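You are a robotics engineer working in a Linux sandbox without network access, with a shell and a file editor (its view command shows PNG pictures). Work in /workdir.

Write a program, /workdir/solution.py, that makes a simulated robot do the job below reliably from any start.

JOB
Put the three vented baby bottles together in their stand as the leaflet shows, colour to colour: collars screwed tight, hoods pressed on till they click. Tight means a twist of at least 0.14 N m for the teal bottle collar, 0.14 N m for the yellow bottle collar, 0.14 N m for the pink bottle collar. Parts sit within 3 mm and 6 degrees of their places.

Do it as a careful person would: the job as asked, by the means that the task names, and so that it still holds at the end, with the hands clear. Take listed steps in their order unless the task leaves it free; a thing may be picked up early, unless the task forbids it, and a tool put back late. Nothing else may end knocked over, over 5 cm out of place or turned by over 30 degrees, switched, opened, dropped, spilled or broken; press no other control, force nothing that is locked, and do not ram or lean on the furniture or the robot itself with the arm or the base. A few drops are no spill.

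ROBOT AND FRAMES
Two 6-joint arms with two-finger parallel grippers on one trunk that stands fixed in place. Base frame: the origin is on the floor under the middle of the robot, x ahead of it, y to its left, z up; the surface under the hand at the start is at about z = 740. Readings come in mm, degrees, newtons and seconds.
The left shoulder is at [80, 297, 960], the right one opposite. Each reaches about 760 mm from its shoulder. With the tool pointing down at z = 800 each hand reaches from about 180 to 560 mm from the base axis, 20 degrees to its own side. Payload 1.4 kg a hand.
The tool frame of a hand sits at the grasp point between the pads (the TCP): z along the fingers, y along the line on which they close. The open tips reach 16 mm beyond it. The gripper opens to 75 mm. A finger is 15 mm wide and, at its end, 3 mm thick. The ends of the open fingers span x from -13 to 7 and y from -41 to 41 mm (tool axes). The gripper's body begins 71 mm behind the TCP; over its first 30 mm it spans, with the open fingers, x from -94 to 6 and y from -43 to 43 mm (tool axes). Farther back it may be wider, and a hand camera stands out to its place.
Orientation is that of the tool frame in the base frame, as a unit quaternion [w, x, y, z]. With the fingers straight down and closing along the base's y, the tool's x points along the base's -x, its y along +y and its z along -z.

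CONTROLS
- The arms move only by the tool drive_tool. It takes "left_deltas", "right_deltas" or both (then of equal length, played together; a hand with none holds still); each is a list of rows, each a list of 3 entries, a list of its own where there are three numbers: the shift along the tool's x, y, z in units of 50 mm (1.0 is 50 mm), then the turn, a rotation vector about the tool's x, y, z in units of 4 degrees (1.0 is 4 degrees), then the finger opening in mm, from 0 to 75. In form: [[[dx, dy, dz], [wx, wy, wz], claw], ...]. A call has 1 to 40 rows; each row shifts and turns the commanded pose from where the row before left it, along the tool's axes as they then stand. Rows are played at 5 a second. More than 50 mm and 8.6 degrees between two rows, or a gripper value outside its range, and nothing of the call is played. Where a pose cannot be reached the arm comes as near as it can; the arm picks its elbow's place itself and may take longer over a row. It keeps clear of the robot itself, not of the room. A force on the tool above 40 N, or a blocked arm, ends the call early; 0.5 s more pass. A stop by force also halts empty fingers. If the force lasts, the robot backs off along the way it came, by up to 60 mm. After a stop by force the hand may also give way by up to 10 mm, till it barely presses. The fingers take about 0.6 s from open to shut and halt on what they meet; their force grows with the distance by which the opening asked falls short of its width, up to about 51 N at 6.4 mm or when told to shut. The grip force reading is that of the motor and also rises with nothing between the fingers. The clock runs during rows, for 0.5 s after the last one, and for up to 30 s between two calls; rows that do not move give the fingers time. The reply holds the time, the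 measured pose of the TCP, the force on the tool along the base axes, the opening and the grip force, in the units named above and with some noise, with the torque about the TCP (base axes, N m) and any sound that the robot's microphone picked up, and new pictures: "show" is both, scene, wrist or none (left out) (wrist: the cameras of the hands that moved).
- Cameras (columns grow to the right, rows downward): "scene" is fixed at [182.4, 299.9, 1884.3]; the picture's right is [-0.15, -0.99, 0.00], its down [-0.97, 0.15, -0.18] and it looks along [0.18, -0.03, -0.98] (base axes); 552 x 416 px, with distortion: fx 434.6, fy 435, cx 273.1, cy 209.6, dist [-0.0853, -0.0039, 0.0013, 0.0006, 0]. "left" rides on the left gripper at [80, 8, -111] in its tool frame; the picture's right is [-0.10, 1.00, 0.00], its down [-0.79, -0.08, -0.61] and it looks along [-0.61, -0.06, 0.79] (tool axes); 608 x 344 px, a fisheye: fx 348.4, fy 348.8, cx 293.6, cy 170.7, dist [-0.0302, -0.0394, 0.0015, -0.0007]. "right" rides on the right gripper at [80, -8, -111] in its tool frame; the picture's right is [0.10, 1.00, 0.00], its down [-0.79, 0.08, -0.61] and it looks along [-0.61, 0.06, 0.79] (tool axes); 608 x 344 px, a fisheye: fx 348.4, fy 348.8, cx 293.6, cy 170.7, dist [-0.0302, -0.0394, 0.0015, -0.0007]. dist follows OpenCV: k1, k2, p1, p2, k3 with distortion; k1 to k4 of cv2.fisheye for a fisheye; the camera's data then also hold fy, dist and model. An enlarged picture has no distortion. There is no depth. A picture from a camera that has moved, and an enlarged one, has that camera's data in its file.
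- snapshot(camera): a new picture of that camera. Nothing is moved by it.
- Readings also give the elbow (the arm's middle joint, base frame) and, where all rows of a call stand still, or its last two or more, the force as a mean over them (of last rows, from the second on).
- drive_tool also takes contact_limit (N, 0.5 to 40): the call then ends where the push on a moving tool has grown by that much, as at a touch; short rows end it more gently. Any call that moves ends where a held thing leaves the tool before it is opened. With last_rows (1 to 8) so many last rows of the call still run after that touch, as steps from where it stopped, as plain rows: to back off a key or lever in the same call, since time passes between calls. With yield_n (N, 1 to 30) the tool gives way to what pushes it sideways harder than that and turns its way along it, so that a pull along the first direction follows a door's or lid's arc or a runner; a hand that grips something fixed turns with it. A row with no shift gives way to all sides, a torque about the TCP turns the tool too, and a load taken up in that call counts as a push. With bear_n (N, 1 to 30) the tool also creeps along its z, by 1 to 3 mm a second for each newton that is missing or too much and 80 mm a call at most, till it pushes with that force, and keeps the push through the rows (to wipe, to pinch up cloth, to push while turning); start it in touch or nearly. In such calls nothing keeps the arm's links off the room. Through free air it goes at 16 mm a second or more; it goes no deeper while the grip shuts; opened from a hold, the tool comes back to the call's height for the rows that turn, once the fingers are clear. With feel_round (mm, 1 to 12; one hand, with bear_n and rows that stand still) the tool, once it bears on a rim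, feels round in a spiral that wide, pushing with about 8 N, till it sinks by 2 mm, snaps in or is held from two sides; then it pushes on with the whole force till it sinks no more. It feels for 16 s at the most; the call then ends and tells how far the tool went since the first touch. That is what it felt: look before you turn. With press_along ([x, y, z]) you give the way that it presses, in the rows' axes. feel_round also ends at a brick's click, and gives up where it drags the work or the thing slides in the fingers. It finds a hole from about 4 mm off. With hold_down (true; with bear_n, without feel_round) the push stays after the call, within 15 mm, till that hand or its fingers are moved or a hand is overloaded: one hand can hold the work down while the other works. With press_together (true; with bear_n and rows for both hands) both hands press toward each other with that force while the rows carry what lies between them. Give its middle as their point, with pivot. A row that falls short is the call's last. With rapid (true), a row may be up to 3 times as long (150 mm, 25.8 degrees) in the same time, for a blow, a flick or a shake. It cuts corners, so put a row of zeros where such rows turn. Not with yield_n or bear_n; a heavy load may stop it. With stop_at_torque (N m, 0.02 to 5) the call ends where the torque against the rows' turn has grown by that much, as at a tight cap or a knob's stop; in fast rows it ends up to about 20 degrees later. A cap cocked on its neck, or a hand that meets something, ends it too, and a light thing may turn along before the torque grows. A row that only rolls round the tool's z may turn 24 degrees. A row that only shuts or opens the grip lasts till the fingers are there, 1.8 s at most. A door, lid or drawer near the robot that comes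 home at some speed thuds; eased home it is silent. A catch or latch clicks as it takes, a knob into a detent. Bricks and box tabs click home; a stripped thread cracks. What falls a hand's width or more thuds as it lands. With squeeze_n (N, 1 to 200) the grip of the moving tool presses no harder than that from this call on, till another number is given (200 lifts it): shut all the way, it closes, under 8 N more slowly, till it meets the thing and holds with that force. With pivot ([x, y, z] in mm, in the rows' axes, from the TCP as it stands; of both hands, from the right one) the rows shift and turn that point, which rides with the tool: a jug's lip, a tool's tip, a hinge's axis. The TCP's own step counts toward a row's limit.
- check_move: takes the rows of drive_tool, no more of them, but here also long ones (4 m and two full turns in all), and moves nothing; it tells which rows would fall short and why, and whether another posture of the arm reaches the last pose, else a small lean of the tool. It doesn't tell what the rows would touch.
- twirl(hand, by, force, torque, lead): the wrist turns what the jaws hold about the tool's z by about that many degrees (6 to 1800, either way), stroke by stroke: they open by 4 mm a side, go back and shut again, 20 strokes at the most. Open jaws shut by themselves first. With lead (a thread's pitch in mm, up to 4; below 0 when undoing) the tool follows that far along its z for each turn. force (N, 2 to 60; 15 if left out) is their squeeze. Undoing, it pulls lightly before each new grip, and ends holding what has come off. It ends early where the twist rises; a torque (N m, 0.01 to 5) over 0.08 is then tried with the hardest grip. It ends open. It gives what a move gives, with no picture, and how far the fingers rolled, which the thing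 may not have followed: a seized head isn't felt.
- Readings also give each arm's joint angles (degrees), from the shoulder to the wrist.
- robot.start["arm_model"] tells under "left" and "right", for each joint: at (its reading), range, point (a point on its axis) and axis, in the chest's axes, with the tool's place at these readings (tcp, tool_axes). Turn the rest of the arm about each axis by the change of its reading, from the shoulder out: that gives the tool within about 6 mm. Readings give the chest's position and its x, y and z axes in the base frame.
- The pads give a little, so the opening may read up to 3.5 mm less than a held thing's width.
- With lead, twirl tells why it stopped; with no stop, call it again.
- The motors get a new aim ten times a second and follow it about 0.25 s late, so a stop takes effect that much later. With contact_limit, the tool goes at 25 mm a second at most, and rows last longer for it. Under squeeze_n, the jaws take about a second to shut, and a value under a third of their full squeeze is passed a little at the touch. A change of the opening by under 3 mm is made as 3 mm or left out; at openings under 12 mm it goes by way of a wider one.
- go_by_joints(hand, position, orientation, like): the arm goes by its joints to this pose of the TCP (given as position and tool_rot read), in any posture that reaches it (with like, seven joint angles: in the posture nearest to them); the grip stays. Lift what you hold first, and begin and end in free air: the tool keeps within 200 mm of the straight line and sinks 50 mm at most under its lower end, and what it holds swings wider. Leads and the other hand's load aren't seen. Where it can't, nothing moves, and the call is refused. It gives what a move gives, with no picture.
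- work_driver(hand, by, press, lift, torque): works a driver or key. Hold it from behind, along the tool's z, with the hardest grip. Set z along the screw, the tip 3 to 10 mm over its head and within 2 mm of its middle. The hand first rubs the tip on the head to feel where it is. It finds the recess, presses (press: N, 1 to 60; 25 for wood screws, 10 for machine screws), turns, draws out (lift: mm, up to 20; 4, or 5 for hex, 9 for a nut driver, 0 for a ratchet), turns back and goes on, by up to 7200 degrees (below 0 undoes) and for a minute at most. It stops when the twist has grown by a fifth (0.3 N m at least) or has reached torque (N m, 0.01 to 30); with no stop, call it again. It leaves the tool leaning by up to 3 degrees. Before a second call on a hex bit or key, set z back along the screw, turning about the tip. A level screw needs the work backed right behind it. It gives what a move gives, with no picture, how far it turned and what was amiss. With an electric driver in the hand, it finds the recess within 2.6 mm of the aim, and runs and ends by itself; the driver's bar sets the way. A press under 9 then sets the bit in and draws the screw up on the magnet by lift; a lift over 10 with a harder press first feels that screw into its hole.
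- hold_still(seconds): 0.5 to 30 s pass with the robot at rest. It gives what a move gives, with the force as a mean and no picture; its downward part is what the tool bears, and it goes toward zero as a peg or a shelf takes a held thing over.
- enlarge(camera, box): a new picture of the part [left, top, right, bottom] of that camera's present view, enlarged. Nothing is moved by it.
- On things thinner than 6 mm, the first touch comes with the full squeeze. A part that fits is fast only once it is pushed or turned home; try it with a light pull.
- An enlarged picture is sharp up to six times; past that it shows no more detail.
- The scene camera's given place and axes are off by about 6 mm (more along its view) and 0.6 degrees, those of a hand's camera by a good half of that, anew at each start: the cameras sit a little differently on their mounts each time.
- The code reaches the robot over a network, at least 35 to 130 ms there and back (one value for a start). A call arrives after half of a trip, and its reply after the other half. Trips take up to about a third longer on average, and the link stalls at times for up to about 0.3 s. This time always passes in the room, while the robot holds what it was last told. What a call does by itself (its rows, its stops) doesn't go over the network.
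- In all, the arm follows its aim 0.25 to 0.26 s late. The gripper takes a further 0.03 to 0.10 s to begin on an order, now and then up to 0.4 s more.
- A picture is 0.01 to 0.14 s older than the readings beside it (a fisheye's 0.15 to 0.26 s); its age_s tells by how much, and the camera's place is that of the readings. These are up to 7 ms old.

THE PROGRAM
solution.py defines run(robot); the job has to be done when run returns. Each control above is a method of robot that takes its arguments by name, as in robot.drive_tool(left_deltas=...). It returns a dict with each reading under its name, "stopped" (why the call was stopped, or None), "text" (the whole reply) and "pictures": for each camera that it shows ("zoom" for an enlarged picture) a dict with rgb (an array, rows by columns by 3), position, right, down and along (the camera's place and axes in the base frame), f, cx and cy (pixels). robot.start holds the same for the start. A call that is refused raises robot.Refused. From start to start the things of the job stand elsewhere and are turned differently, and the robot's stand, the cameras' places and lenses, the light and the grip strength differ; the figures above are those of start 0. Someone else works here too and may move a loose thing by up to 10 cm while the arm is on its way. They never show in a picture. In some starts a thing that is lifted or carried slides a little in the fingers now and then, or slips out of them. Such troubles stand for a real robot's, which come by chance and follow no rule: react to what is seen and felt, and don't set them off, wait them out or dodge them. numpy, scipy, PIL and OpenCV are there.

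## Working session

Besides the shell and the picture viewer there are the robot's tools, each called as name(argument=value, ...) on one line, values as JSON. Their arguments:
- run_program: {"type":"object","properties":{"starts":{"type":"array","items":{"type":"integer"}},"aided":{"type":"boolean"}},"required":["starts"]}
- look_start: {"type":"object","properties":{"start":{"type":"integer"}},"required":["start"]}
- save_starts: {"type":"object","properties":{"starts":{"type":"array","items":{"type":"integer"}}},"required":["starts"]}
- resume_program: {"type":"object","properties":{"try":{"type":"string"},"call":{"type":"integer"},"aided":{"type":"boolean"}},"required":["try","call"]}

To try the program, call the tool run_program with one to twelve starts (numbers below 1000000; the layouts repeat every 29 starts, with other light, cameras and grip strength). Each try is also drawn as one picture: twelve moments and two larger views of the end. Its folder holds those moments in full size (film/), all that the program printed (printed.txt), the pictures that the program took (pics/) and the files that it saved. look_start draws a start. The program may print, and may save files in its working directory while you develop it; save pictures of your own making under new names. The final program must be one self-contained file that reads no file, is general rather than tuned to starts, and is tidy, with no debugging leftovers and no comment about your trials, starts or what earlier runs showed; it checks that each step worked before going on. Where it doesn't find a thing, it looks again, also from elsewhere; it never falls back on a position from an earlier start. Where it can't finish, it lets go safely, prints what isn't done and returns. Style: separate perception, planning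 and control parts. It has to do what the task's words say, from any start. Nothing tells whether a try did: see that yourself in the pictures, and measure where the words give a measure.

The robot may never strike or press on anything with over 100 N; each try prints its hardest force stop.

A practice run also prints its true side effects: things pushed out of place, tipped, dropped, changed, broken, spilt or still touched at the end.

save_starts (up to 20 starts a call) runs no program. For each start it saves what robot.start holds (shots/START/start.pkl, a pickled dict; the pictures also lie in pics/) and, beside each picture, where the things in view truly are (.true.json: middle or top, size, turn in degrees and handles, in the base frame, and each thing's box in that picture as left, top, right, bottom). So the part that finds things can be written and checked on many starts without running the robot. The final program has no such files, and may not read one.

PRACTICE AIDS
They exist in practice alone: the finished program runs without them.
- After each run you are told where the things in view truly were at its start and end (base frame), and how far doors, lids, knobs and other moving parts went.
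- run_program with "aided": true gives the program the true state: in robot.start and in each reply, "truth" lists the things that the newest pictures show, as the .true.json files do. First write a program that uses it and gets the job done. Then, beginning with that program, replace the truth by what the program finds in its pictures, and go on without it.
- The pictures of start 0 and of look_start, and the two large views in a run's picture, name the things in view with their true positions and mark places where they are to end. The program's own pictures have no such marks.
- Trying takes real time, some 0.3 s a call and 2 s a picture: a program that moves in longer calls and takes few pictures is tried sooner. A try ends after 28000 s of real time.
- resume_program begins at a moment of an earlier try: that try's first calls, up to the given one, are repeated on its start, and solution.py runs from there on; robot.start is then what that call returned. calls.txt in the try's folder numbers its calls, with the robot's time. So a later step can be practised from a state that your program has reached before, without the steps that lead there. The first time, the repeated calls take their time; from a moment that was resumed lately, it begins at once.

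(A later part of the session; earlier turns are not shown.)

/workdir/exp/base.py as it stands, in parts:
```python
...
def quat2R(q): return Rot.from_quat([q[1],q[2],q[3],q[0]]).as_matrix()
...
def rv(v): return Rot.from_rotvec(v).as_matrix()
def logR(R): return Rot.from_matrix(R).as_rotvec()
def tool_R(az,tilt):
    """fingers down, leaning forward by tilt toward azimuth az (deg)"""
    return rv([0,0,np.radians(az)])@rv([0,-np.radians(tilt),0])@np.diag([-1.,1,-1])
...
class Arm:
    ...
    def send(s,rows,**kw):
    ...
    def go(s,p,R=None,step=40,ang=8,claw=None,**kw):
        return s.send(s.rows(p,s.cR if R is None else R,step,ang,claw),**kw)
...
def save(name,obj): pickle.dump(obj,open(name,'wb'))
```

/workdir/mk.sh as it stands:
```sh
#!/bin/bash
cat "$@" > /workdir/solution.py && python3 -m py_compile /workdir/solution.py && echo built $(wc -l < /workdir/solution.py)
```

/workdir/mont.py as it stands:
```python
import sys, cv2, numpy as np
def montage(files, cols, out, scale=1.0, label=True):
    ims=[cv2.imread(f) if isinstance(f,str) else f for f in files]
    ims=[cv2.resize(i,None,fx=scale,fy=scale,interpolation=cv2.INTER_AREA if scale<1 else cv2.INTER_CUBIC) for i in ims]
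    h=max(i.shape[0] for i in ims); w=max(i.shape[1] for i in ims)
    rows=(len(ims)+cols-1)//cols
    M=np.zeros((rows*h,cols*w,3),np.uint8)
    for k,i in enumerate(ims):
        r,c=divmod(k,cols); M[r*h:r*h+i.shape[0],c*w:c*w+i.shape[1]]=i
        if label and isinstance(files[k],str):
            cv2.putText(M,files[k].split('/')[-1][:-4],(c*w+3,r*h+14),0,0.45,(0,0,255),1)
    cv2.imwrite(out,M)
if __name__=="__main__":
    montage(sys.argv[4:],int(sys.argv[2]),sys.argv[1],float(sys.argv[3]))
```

```bash
cd /workdir && grep -A12 '^real' runs/004_start0/printed.txt | cut -c1-700; grep -E '^(snap|zoom|hold)' runs/004_start0/printed.txt | cut -c1-200; grep dict_keys runs/004_start0/printed.txt | head -1
```

```text
real 20.527368545532227
{'stopped': None, 'text': 'left hand would fall short: row 1 (row 1: joint 4 at its end (1 is at the shoulder); short by 261.0 mm and 0.0 degrees; no clear posture reaches the last pose from here)', 'left hand would fall short': 'row 1 (row 1: joint 4 at its end (1 is at the shoulder); short by 261.0 mm and 0.0 degrees; no clear posture reaches the last pose from here)', 'truth': [{'name': 'bottle stand', 'centre': [444.0, 245.0, 756.0], 'size': [255.0, 90.0, 32.0], 'yaw': 85.0, 'tilt': 0, 'foot_top_z': [740.0, 772.0]}, {'name': 'teal vented bottle', 'centre': [423.0, 639.0, 794.0], 'size': [52.0, 52.0, 108.0], 'yaw': 60.0, 'tilt': 0, 'foot_top_z': [740.0, 848.0]}, {'name': 'vent tube', 'cen
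snap 0.8859655857086182 taken dict_keys(['stopped', 'text', 'taken', 'truth', 'pictures'])
snap 0.588134765625 taken dict_keys(['stopped', 'text', 'taken', 'truth', 'pictures'])
zoom 0.8904476165771484 2.83 times; it has an f, cx and cy of its own dict_keys(['stopped', 'text', '2.83 times; it has an f, cx and cy of its own', 'truth', 'pictures'])
hold 3.951549530029297 clock: 51.2
left_position: [300.8, 258.1, 987.0]
left_tool_rot: [-0.002, 0.011, 1.0, 0.0]
left_wrist_force: [1.7, 0.4, 0.1]
left_mean force: [1.15, 0.35, 0.57]
left_moment: [0.03, 0.04, -0.03]
left_finger_gap: 75.0
left_finger_force: 0.0
snap 0.8859655857086182 taken dict_keys(['stopped', 'text', 'taken', 'truth', 'pictures'])
snap 0.588134765625 taken dict_keys(['stopped', 'text', 'taken', 'truth', 'pictures'])
zoom 0.8904476165771484 2.83 times; it has an f, cx and cy of its own dict_keys(['stopped', 'text', '2.83 times; it has an f, cx and cy of its own', 'truth', 'pictures'])
hold 3.951549530029297 clock: 51.2
dict_keys(['stopped', 'text', 'clock', 'left_position', 'left_tool_rot', 'left_wrist_force', 'left_mean force', 'left_moment', 'left_finger_gap', 'left_finger_force', 'left_joint angles', 'left_elbow', 'right_position', 'right_tool_rot', 'right_wrist_force', 'right_mean force', 'right_moment', 'right_finger_gap', 'right_finger_force', 'right_joint angles', 'right_elbow', "left joints allow a turn about the tool's z of", 'chest position', 'chest axes', 'truth', 'pictures'])
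```

```bash
cd /workdir
cat > tmp/k.py <<'EOF'
import pickle,numpy as np,sys
sys.path.insert(0,'exp')
from base import *
np.set_printoptions(precision=3,suppress=True,linewidth=150)
for i in (0,3,7,16):
    s=pickle.load(open(f'shots/{i}/start.pkl','rb'))
    for side in ('left','right'):
        m=s['arm_model'][side]
        at=np.radians(m['at']); P=np.array(m['point'],float); A=np.array(m['axis'],float); tcp=np.array(m['tcp']); T=np.array(m['tool_axes']).T
        ref=np.radians([0,0,0,90,90,90,0])
        for j in (0,1,3,4,5,6):
            Rj=rv(A[j]/np.linalg.norm(A[j])*(ref[j]-at[j])); c=P[j].copy()
            P[j+1:]=(P[j+1:]-c)@Rj.T+c; A[j+1:]=A[j+1:]@Rj.T; tcp=Rj@(tcp-c)+c; T=Rj@T
        print(i,side,P[[0,1,3,4,5,6]].round(1).tolist(),tcp.round(2),A[[0,1,3,4,5,6]].round(3).tolist() if i==0 else '',T.round(3).tolist() if i==0 else '')
        c=s['pictures'][side]; R=quat2R(s[side+'_tool_rot']); 
        print('   cam',R.T@(c['position']-s[side+'_position']),R.T@c['right'],R.T@c['along'],c['f'],c['fy'],c['cx'],c['cy'],c['dist'])
EOF
python3 tmp/k.py
```

```text
0 left [[60.0, 300.0, -40.9], [80.0, 300.0, 0.0], [80.0, 300.0, 264.0], [325.0, 299.9, 324.0], [364.5, 299.9, 250.0], [325.0, 300.0, 214.7]] [281.05 300.01  83.67] [[0.0, 0.0, -1.0], [0.0, 1.0, 0.0], [0.0, 1.0, 0.0], [0.0, 1.0, -0.0], [1.0, -0.0, 0.0], [-0.0, -0.0, 1.0]] [[-1.0, 0.0, 0.0], [0.0, 1.0, 0.0], [-0.0, -0.0, -1.0]]
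   cam [  80.288    8.409 -110.489] [-0.098  0.995 -0.001] [-0.609 -0.059  0.791] 348.4 348.8 293.6 170.7 [-0.03  -0.039  0.002 -0.001]
0 right [[60.0, -300.0, -40.9], [80.0, -299.9, 0.0], [80.0, -300.0, 264.0], [324.9, -300.0, 324.0], [364.5, -300.0, 250.0], [325.0, -300.0, 214.7]] [ 280.99 -299.95   83.65] [[0.0, 0.0, 1.0], [-0.0, 1.0, 0.0], [-0.0, 1.0, 0.0], [-0.0, 1.0, 0.0], [-1.0, -0.0, -0.0], [0.0, 0.0, -1.0]] [[-1.0, 0.0, 0.0], [-0.0, 1.0, 0.0], [-0.0, -0.0, -1.0]]
   cam [  80.839   -7.688 -110.997] [ 0.096  0.995 -0.001] [-0.61  0.06  0.79] 348.4 348.8 293.6 170.7 [-0.03  -0.039  0.002 -0.001]
3 left [[60.0, 300.0, -40.9], [80.0, 299.9, 0.0], [80.1, 300.0, 264.0], [325.1, 300.0, 324.0], [364.5, 300.0, 250.0], [325.0, 300.0, 214.7]] [281.07 299.99  83.69]  
   cam [  80.831    8.904 -110.137] [-0.097  0.995  0.   ] [-0.61 -0.06  0.79] 348.4 348.8 293.6 170.7 [-0.03  -0.039  0.002 -0.001]
3 right [[60.0, -300.0, -40.9], [80.0, -300.0, -0.0], [80.0, -300.0, 264.0], [325.0, -300.0, 324.0], [364.5, -300.0, 250.0], [325.0, -300.0, 214.8]] [ 280.99 -299.97   83.69]  
   cam [  80.652   -8.102 -111.454] [0.099 0.995 0.001] [-0.609  0.059  0.791] 348.4 348.8 293.6 170.7 [-0.03  -0.039  0.002 -0.001]
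7 left [[60.0, 300.0, -40.9], [80.0, 300.0, 0.0], [80.0, 300.0, 264.0], [325.0, 300.0, 324.0], [364.6, 300.0, 250.0], [325.1, 300.0, 214.7]] [281.03 299.94  83.72]  
   cam [  80.914    8.465 -110.596] [-0.1    0.995  0.   ] [-0.608 -0.061  0.791] 348.4 348.8 293.6 170.7 [-0.03  -0.039  0.002 -0.001]
7 right [[60.0, -300.0, -40.9], [80.0, -300.0, 0.0], [80.0, -299.9, 264.0], [325.0, -300.0, 324.0], [364.5, -300.0, 249.9], [325.0, -300.0, 214.7]] [ 280.96 -299.98   83.65]  
   cam [  80.745   -7.935 -111.237] [ 0.095  0.995 -0.002] [-0.61   0.059  0.79 ] 348.4 348.8 293.6 170.7 [-0.03  -0.039  0.002 -0.001]
16 left [[60.0, 300.0, -40.9], [80.0, 300.0, 0.0], [80.0, 300.0, 264.0], [325.0, 300.0, 324.0], [364.5, 300.0, 250.0], [325.0, 300.0, 214.7]] [281.04 300.    83.7 ]  
   cam [  79.817    8.002 -110.446] [-0.097  0.995 -0.001] [-0.609 -0.058  0.791] 348.4 348.8 293.6 170.7 [-0.03  -0.039  0.002 -0.001]
16 right [[60.0, -300.0, -40.9], [80.0, -300.0, 0.0], [80.0, -300.0, 264.0], [324.9, -300.0, 324.0], [364.5, -299.9, 250.0], [325.0, -300.0, 214.7]] [ 280.95 -299.94   83.66]  
   cam [  80.622   -7.804 -111.361] [ 0.098  0.995 -0.001] [-0.609  0.061  0.791] 348.4 348.8 293.6 170.7 [-0.03  -0.039  0.002 -0.001]
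```

```bash
cd /workdir && cat >> exp/base.py <<'EOF'

SIGN={'left':-1,'right':1}
def Rx(a): c,s=np.cos(a),np.sin(a); return np.array([[1,0,0],[0,c,-s],[0,s,c]])
def Ry(a): c,s=np.cos(a),np.sin(a); return np.array([[c,0,s],[0,1,0],[-s,0,c]])
def Rz(a): c,s=np.cos(a),np.sin(a); return np.array([[c,-s,0],[s,c,0],[0,0,1]])
R0=np.diag([-1.,1,-1])
def canon(side,j):
    s=SIGN[side]; return np.radians([s*j[0],j[1],j[3],j[4],s*(j[5]-90),s*j[6]])
def fk(side,q,full=False):
    A=Rz(q[0]); sh=np.array([60,-300*SIGN[side],960.])+A@[20,0,0]
    el=sh+A@Ry(q[1])@[0,0,264]; w4=el+A@Ry(q[1]+q[2]-np.pi/2)@[245,0,60]
    B=A@Ry(q[1]+q[2]+q[3]-np.pi); W=w4+B@[0,0,-74]
    R=B@Rx(-q[4])@Rz(-q[5])@R0; p=W+R@[44,0,166.3]
    return (p,R,(sh,el,w4,W)) if full else (p,R)
LF=np.hypot(245,60); AF=np.arctan2(60,245)
def ik(side,p,R):
    W=p-R@[44,0,166.3]-[60,-300*SIGN[side],960.]
    az=np.arctan2(W[1],W[0]); A=Rz(az); M=A.T@R@R0
    pit=np.arctan2(M[0,2],M[2,2]); sd=np.arcsin(np.clip(M[1,2],-1,1))
    N=Rx(sd)@Ry(-pit)@M; roll=-np.arctan2(N[1,0],N[0,0])
    w4=A.T@W+Ry(pit)@[0,0,74]-[20,0,0]; d=np.hypot(w4[0],w4[2])
    c=(264**2+d*d-LF**2)/(2*264*d)
    if abs(c)>1: return None
    sh=np.arctan2(w4[0],w4[2])-np.arccos(c)
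    v=w4-Ry(sh)@[0,0,264]; el=np.arctan2(-v[2],v[0])+AF+np.pi/2-sh
    return np.array([az,sh,el,pit+np.pi-sh-el,sd,roll])
EOF
cat > exp/e2.py <<'EOF'
def run(robot):
    rng=np.random.default_rng(1)
    L=Arm(robot,'left'); R=Arm(robot,'right')
    Z=[[0,0,0],[0,0,0],75]
    data=[]
    def rec(A,tag,pic=True):
        r=A.send([Z,Z],**({'show':'wrist'} if False else {}))
        d=dict(side=A.side,tag=tag,cp=A.cp.copy(),cR=A.cR.copy(),p=A.p,R=A.R,q=A.q,F=A.F,M=A.M)
        if pic:
            s=robot.snapshot(camera=A.side); d['pic']=s['pictures'][A.side]; d['truth']=s['truth']
        data.append(d)
    def visit(A,p,az,tilt,tag,zoom=None):
        p=np.array(p,float); Rm=tool_R(az,tilt)
        q=ik(A.side,p,Rm)
        if q is None or abs(q[3])>np.radians(87) or abs(q[5])>np.radians(115): print('skip',tag,p,az,tilt); return
        A.go(p,Rm); rec(A,tag)
        if zoom is not None:
            s=robot.enlarge(camera=A.side,box=zoom); data[-1]['zoom']=s['pictures']['zoom']
    L.go([250,520,1000],tool_R(45,10))
    for i in range(24):
        r=rng.uniform(220,520); a=rng.uniform(10,75); tilt=rng.uniform(0,30)+max(0,r-450)*0.25
        p=[60+r*np.cos(np.radians(a)),-300+r*np.sin(np.radians(a)),rng.uniform(900,980)]
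        visit(R,p,a+rng.uniform(-50,50),tilt,'cal')
    for (x,y,az) in ((385,6,43),(300,27,55),(570,56,35),(436,-94,30)):
        for tilt,dz,back in ((20,75,25),(48,75,60)):
            u=np.array([np.cos(np.radians(az)),np.sin(np.radians(az))])
            R.go(R.cp*[1,1,0]+[0,0,900])
            visit(R,[x-back*u[0],y-back*u[1],740+dz],az,tilt,'obj',[194,0,414,220])
    R.go(R.cp*[1,1,0]+[0,0,950]); R.go([250,-400,980],tool_R(-25,10))
    for i in range(24):
        r=rng.uniform(220,520); a=rng.uniform(-50,45); tilt=rng.uniform(0,30)+max(0,r-450)*0.25
        p=[60+r*np.cos(np.radians(a)),300+r*np.sin(np.radians(a)),rng.uniform(930,1000)]
        visit(L,p,a+rng.uniform(-50,50),tilt,'cal')
    for (x,y,az) in ((424,497,28),(335,330,5),(444,245,-8)):
        for tilt,dz,back in ((20,150,25),(45,150,20)):
            u=np.array([np.cos(np.radians(az)),np.sin(np.radians(az))])
            L.go(L.cp*[1,1,0]+[0,0,950])
            visit(L,[x-back*u[0],y-back*u[1],740+dz],az,tilt,'obj',[194,0,414,220])
    L.go([420,200,900],tool_R(0,0))
    for c in (75,50,25,0):
        L.send([[[0,0,0],[0,0,0],c]]*3); s=robot.snapshot(camera='left'); data.append(dict(tag='gap',side='left',gap=L.gap,pic=s['pictures']['left']))
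    save('cal0.pkl',data)
EOF
./mk.sh exp/base.py exp/e2.py; cat > tmp/k.py <<'EOF'
import sys; sys.path.insert(0,'exp')
from base import *
for i in (0,3,7):
    s=pickle.load(open(f'shots/{i}/start.pkl','rb'))
    for side in ('left','right'):
        q=canon(side,s['arm_model'][side]['at']); p,R=fk(side,q)
        print((p-s[side+'_position']).round(2),np.degrees(logR(R@quat2R(s[side+'_tool_rot']).T)).round(2),np.abs(ik(side,p,R)-q).max())
q=np.array([.3,.4,1.2,.9,.5,-.7]); print(ik('left',*fk('left',q)))
EOF
python3 tmp/k.py
```

```text
built 110
[-0.04 -0.1  -0.07] [0.04 0.03 0.03] 2.220446049250313e-16
[-0.08  0.16 -0.08] [ 0.04 -0.05 -0.06] 2.220446049250313e-16
[-0.24  0.11  0.02] [ 0.03 -0.09  0.03] 2.220446049250313e-16
[ 0.09 -0.02  0.03] [-0.03  0.01  0.08] 4.440892098500626e-16
[-0.13  0.42 -0.02] [-0.02  0.07 -0.01] 4.440892098500626e-16
[-0.15  0.17  0.04] [ 0.09  0.   -0.03] 4.440892098500626e-16
[ 0.3  0.4  1.2  0.9  0.5 -0.7]
```

run_program(starts=[0], aided=true)

```text
start 0: the program ran to its end; ended at 204 s after 210 calls; force stops 0; side effects: none; picture: runs/005_start0/film.png
truly, at the start (base frame, mm): bottle stand middle [444.0, 245.0, 756.0], turned 85.0 degrees; teal vented bottle middle [423.0, 639.0, 794.0], turned 60.0 degrees; vent tube middle [626.0, 656.0, 783.0], turned 173.0 degrees; latex teat middle [300.0, 27.0, 760.0], turned 37.0 degrees; yellow vented bottle middle [299.0, 465.0, 794.0], turned 74.0 degrees; vent tube middle [582.0, 455.0, 783.0], turned 102.0 degrees; latex teat middle [329.0, 170.0, 760.0], turned -167.0 degrees; pink vented bottle middle [424.0, 497.0, 794.0], turned -78.0 degrees; vent tube middle [335.0, 330.0, 783.0], turned -121.0 degrees; latex teat middle [255.0, 128.0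, 760.0], turned 61.0 degrees; teal bottle collar middle [252.0, -136.0, 750.0], turned -161.0 degrees; teal teat hood middle [594.0, 290.0, 762.0], turned -146.0 degrees; yellow bottle collar middle [385.0, 6.0, 750.0], turned -10.0 degrees; yellow teat hood middle [650.0, 23.0, 762.0], turned 76.0 degrees; pink bottle collar middle [436.0, -94.0, 750.0], turned -128.0 degrees; pink teat hood middle [570.0, 56.0, 762.0], turned -10.0 degrees
truly, at the end (base frame, mm): bottle stand middle [444.0, 245.0, 756.0], turned 85.0 degrees; teal vented bottle middle [423.0, 639.0, 794.0], turned 60.0 degrees; vent tube middle [626.0, 656.0, 783.0], turned 173.0 degrees; latex teat middle [300.0, 27.0, 760.0], turned 37.0 degrees; yellow vented bottle middle [299.0, 465.0, 794.0], turned 74.0 degrees; vent tube middle [582.0, 455.0, 783.0], turned 102.0 degrees; latex teat middle [329.0, 170.0, 760.0], turned -167.0 degrees; pink vented bottle middle [424.0, 497.0, 794.0], turned -78.0 degrees; vent tube middle [335.0, 330.0, 783.0], turned -121.0 degrees; latex teat middle [255.0, 128.0, 760.0], turned 61.0 degrees; teal bottle collar middle [252.0, -136.0, 750.0], turned -161.0 degrees; teal teat hood middle [594.0, 290.0, 762.0], turned -146.0 degrees; yellow bottle collar middle [385.0, 6.0, 750.0], turned -10.0 degrees; yellow teat hood middle [650.0, 23.0, 762.0], turned 76.0 degrees; pink bottle collar middle [436.0, -94.0, 750.0], turned -128.0 degrees; pink teat hood middle [570.0, 56.0, 762.0], turned -10.0 degrees
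skip obj [549.52119889  41.66058909 815.        ] 35 20
skip cal [558.64228422 195.42341648 989.28988594] -49.39852547904285 23.729608468361057
skip cal [500.20971375 238.6413103  993.35017996] -56.25232697528167 6.278431278533564
skip cal [514.96146892 379.24137653 983.25521492] -37.471358342472335 13.83358377626972
skip cal [496.26672382 354.90620963 984.79323275] -17.700014645828144 8.62846806587987
```

```bash
cd /workdir && ls runs/005_start0 && cat > tmp/v.py <<'EOF'
import sys; sys.path.insert(0,'exp'); sys.path.insert(0,'.')
from base import *
from mont import montage
np.set_printoptions(precision=2,suppress=True,linewidth=170)
D=pickle.load(open('runs/005_start0/cal0.pkl','rb'))
Z=[d['zoom']['rgb'][...,::-1].copy() for d in D if 'zoom' in d]
print(len(Z)); montage(Z[:12],4,'tmp/m.png',0.7)
montage([d['pic']['rgb'][...,::-1].copy() for d in D if d['tag']=='gap'],2,'tmp/m2.png',1.0)
prev={}
for d in D:
    if 'cp' not in d: continue
    qc=ik(d['side'],d['cp'],d['cR']); q=canon(d['side'],d['q'])
    if d['tag']=='cal': print(d['side'][0],np.degrees(q).round(0),'move',np.degrees(qc-prev.get(d['side'],qc)).round(0),'err',np.degrees(q-qc).round(1))
    prev[d['side']]=qc
EOF
python3 tmp/v.py
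```

```text
cal0.pkl
calls.txt
film
film.png
pics
printed.txt
solution.py
13
r [70. 27. 70. 77.  0. 18.] move [0. 0. 0. 0. 0. 0.] err [-0.1 -1.4  1.3 -1.2 -1.   0.9]
r [63. 17. 93. 63.  8. 45.] move [ -7. -13.  25. -16.   8.  28.] err [ 0.3  1.8 -0.9  1.  -0.8 -0.9]
r [45. 42. 49. 78.  4. 20.] move [-19.  28. -47.  18.  -6. -27.] err [ 0.2 -1.6  1.9 -1.5  0.9  1. ]
r [18. 20. 97. 54.  5. 22.] move [-26. -25.  50. -26.   2.   4.] err [ 0.3  1.9 -0.3  0.6 -0.1 -0.7]
r [ 28.  38.  52.  79. -10. -44.] move [ 10.  21. -46.  26. -15. -68.] err [-0.3 -1.5  0.9 -1.   0.9  1.2]
r [ 47.  39.  64.  70.  -7. -44.] move [ 19.   1.  13. -10.   5.   0.] err [ 0.2 -1.3  0.1  0.8 -1.1  1. ]
r [ 18.  17.  90.  56.  -4. -12.] move [-30. -25.  27. -14.   2.  34.] err [ 0.3  1.7 -0.8  1.1 -0.8 -0.6]
r [16. 39. 61. 59. 19. 43.] move [ -1.  26. -32.   5.  23.  55.] err [ 0.5 -1.7  1.9 -1.6 -0.9 -0.9]
r [ 65.  25.  87.  52.  -9. -32.] move [ 49. -15.  26.  -6. -29. -77.] err [ 0.1 -1.5  1.6 -1.6  1.1  1.3]
r [ 41.  16. 103.  43. -11. -32.] move [-24. -12.  19. -11.  -2.   2.] err [ 0.2  1.6 -0.7  0.7  1.3 -0.4]
r [59. 40. 53. 81.  2. 28.] move [ 18.  27. -53.  40.  15.  61.] err [-0.3 -1.6  1.6 -1.4 -0.9 -0.7]
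r [ 66. -20. 124.  51.   2.   4.] move [  7. -62.  74. -33.  -1. -26.] err [-0.5  0.5 -1.   1.1  0.7  0.9]
r [  9.  -1. 111.  53. -10. -32.] move [-57.  20. -15.   5. -12. -36.] err [ 0.1 -1.2  2.  -1.8  0.8  1.3]
r [ 22.   0. 107.  58. -13. -46.] move [ 13.   2.  -4.   5.  -3. -13.] err [-0.4 -1.3  1.5 -1.2  0.9  1.1]
r [ 40. -15. 130.  40.  -6. -10.] move [ 18. -17.  24. -20.  10.  37.] err [-0.5  0.9 -0.3  0.3 -1.  -1. ]
r [ 47. -21. 127.  54. -18. -40.] move [  7.  -6.  -4.  16. -15. -33.] err [ 0.1  0.9  1.3 -1.7  1.   1.5]
r [ 25.  22.  92.  46. -14. -33.] move [-23.  45. -35.  -9.   6.   9.] err [ 0.7 -1.6  1.5 -0.4 -0.7 -0.2]
r [ 62.  -0. 116.  59.   1.  16.] move [ 38. -25.  26.  13.  14.  49.] err [ 0.1  0.9 -0.3 -1.3 -0.8 -0.4]
r [21. 33. 78. 57.  4. 22.] move [-41.  36. -41.  -2.   3.   7.] err [ 0.2 -1.7  1.7 -1.1 -1.  -0.7]
r [ 16.  11. 104.  48.  -6. -21.] move [ -5. -25.  29. -10. -12. -45.] err [ 0.4  1.1 -0.5  0.7  1.1  1.3]
r [ 36.  19.  90.  48. -13. -29.] move [ 19.  10. -16.   2.  -7.  -9.] err [ 0.2 -0.6  0.6 -1.3  1.1  1.5]
r [43. 17. 88. 71.  2. 23.] move [ 8. -5. -2. 23. 16. 54.] err [-0.2  1.7  1.3 -1.4 -0.8 -0.7]
r [ 16.   9. 100.  66.  -1. -17.] move [-27.  -7.  13.  -8.  -5. -42.] err [0.2 0.8 0.1 0.8 1.  1.3]
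r [ 34.  -3. 114.  58.   0.   4.] move [ 18. -13.  15.  -7.   3.  23.] err [-0.1  1.5 -0.6  0.7 -0.8 -0.6]
l [30. 16. 92. 52.  1.  4.] move [0. 0. 0. 0. 0. 0.] err [ 0.  -1.1  0.9  1.8 -0.8 -0.9]
l [-41.  16.  92.  65.   2.  16.] move [-71.  -0.   0.  16.  -0.  12.] err [-0.1 -1.1  0.9 -0.9 -0.3 -1.3]
l [  0.  -5. 110.  51. -15. -29.] move [ 41. -22.  19. -16. -17. -47.] err [-0.2  1.  -0.7  1.1  1.   1. ]
l [ 6. 22. 80. 50. -1. -1.] move [  6.  29. -32.   1.  16.  30.] err [-0.7 -0.9  1.1 -1.2 -1.1 -1.2]
l [ -3.  -1. 114.  60.  -1.   0.] move [-10. -25.  36.  10.  -0.  -1.] err [ 0.4  1.  -0.8 -0.9 -0.7  0.6]
l [-19.  29.  71.  59.  14.  34.] move [-16.  33. -47.   0.  15.  35.] err [ 0.4 -1.9  2.3 -1.6 -1.  -0.9]
l [-31.  37.  61.  71.  -6. -32.] move [-12.   7.  -8.  11. -21. -68.] err [ 0.2 -1.2  1.1 -1.   0.8  0.9]
l [ 42.   5. 100.  58.  -2.  -3.] move [ 74. -32.  38. -15.   6.  31.] err [-0.2 -1.5  1.9  0.7 -1.  -1.1]
l [-18.  -1. 115.  50. -22. -50.] move [-61.  -7.  16.  -8. -22. -49.] err [ 0.2 -0.7  1.   0.9  1.   1. ]
l [-16.  30.  70.  59.   3.  11.] move [  3.  32. -45.  11.  27.  63.] err [-0.2 -1.4  1.5 -1.3 -0.8 -0.8]
l [-49.  20.  79.  69.   5.  20.] move [-33. -13.   9.   9.   1.   9.] err [-0.3  1.5  0.4 -0.5 -0.8 -1. ]
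l [46. 10. 91. 71. -1. -9.] move [ 94.  -8.  11.   2.  -7. -31.] err [-0.1 -1.   1.  -0.6  0.7  0.9]
l [-15.  14.  98.  57.   6.  26.] move [-60.   4.   6. -15.   8.  37.] err [ 0.2 -1.1  1.6  0.8 -0.8 -1.1]
l [-15.  14.  90.  56. -14. -35.] move [ -1.   1.  -7.   1. -21. -63.] err [ 0.3 -1.3  1.4 -1.2  0.8  0.9]
l [ 41. -12. 113.  61.  -2.  -4.] move [ 57. -27.  25.   5.  14.  33.] err [-0.2  0.2 -0.3 -0.7 -1.1 -1.1]
l [-46.  35.  58.  80.  -1.  -8.] move [-88.  48. -57.  19.   0.  -4.] err [-0.1 -1.5  1.8 -1.6 -0.8 -1.3]
l [ 37.   2. 105.  70.   2.  31.] move [ 83. -33.  47. -13.   3.  39.] err [ 0.2 -1.2  1.3  0.9 -0.9 -0.7]
l [-26.  44.  53.  79.   2.  29.] move [-63.  42. -52.  11.  -0.  -2.] err [ 0.2 -1.3  1.3 -1.1  0.4 -0.9]
l [  1.   0.  99.  70.  -9. -43.] move [ 27. -46.  49.  -9. -12. -74.] err [-0.5  1.2 -1.4 -0.4  0.7  1. ]
l [17. 32. 60. 69. 20. 47.] move [ 16.  34. -42.  -0.  31.  92.] err [-0.2 -1.6  1.8 -1.4 -1.  -0.9]
```

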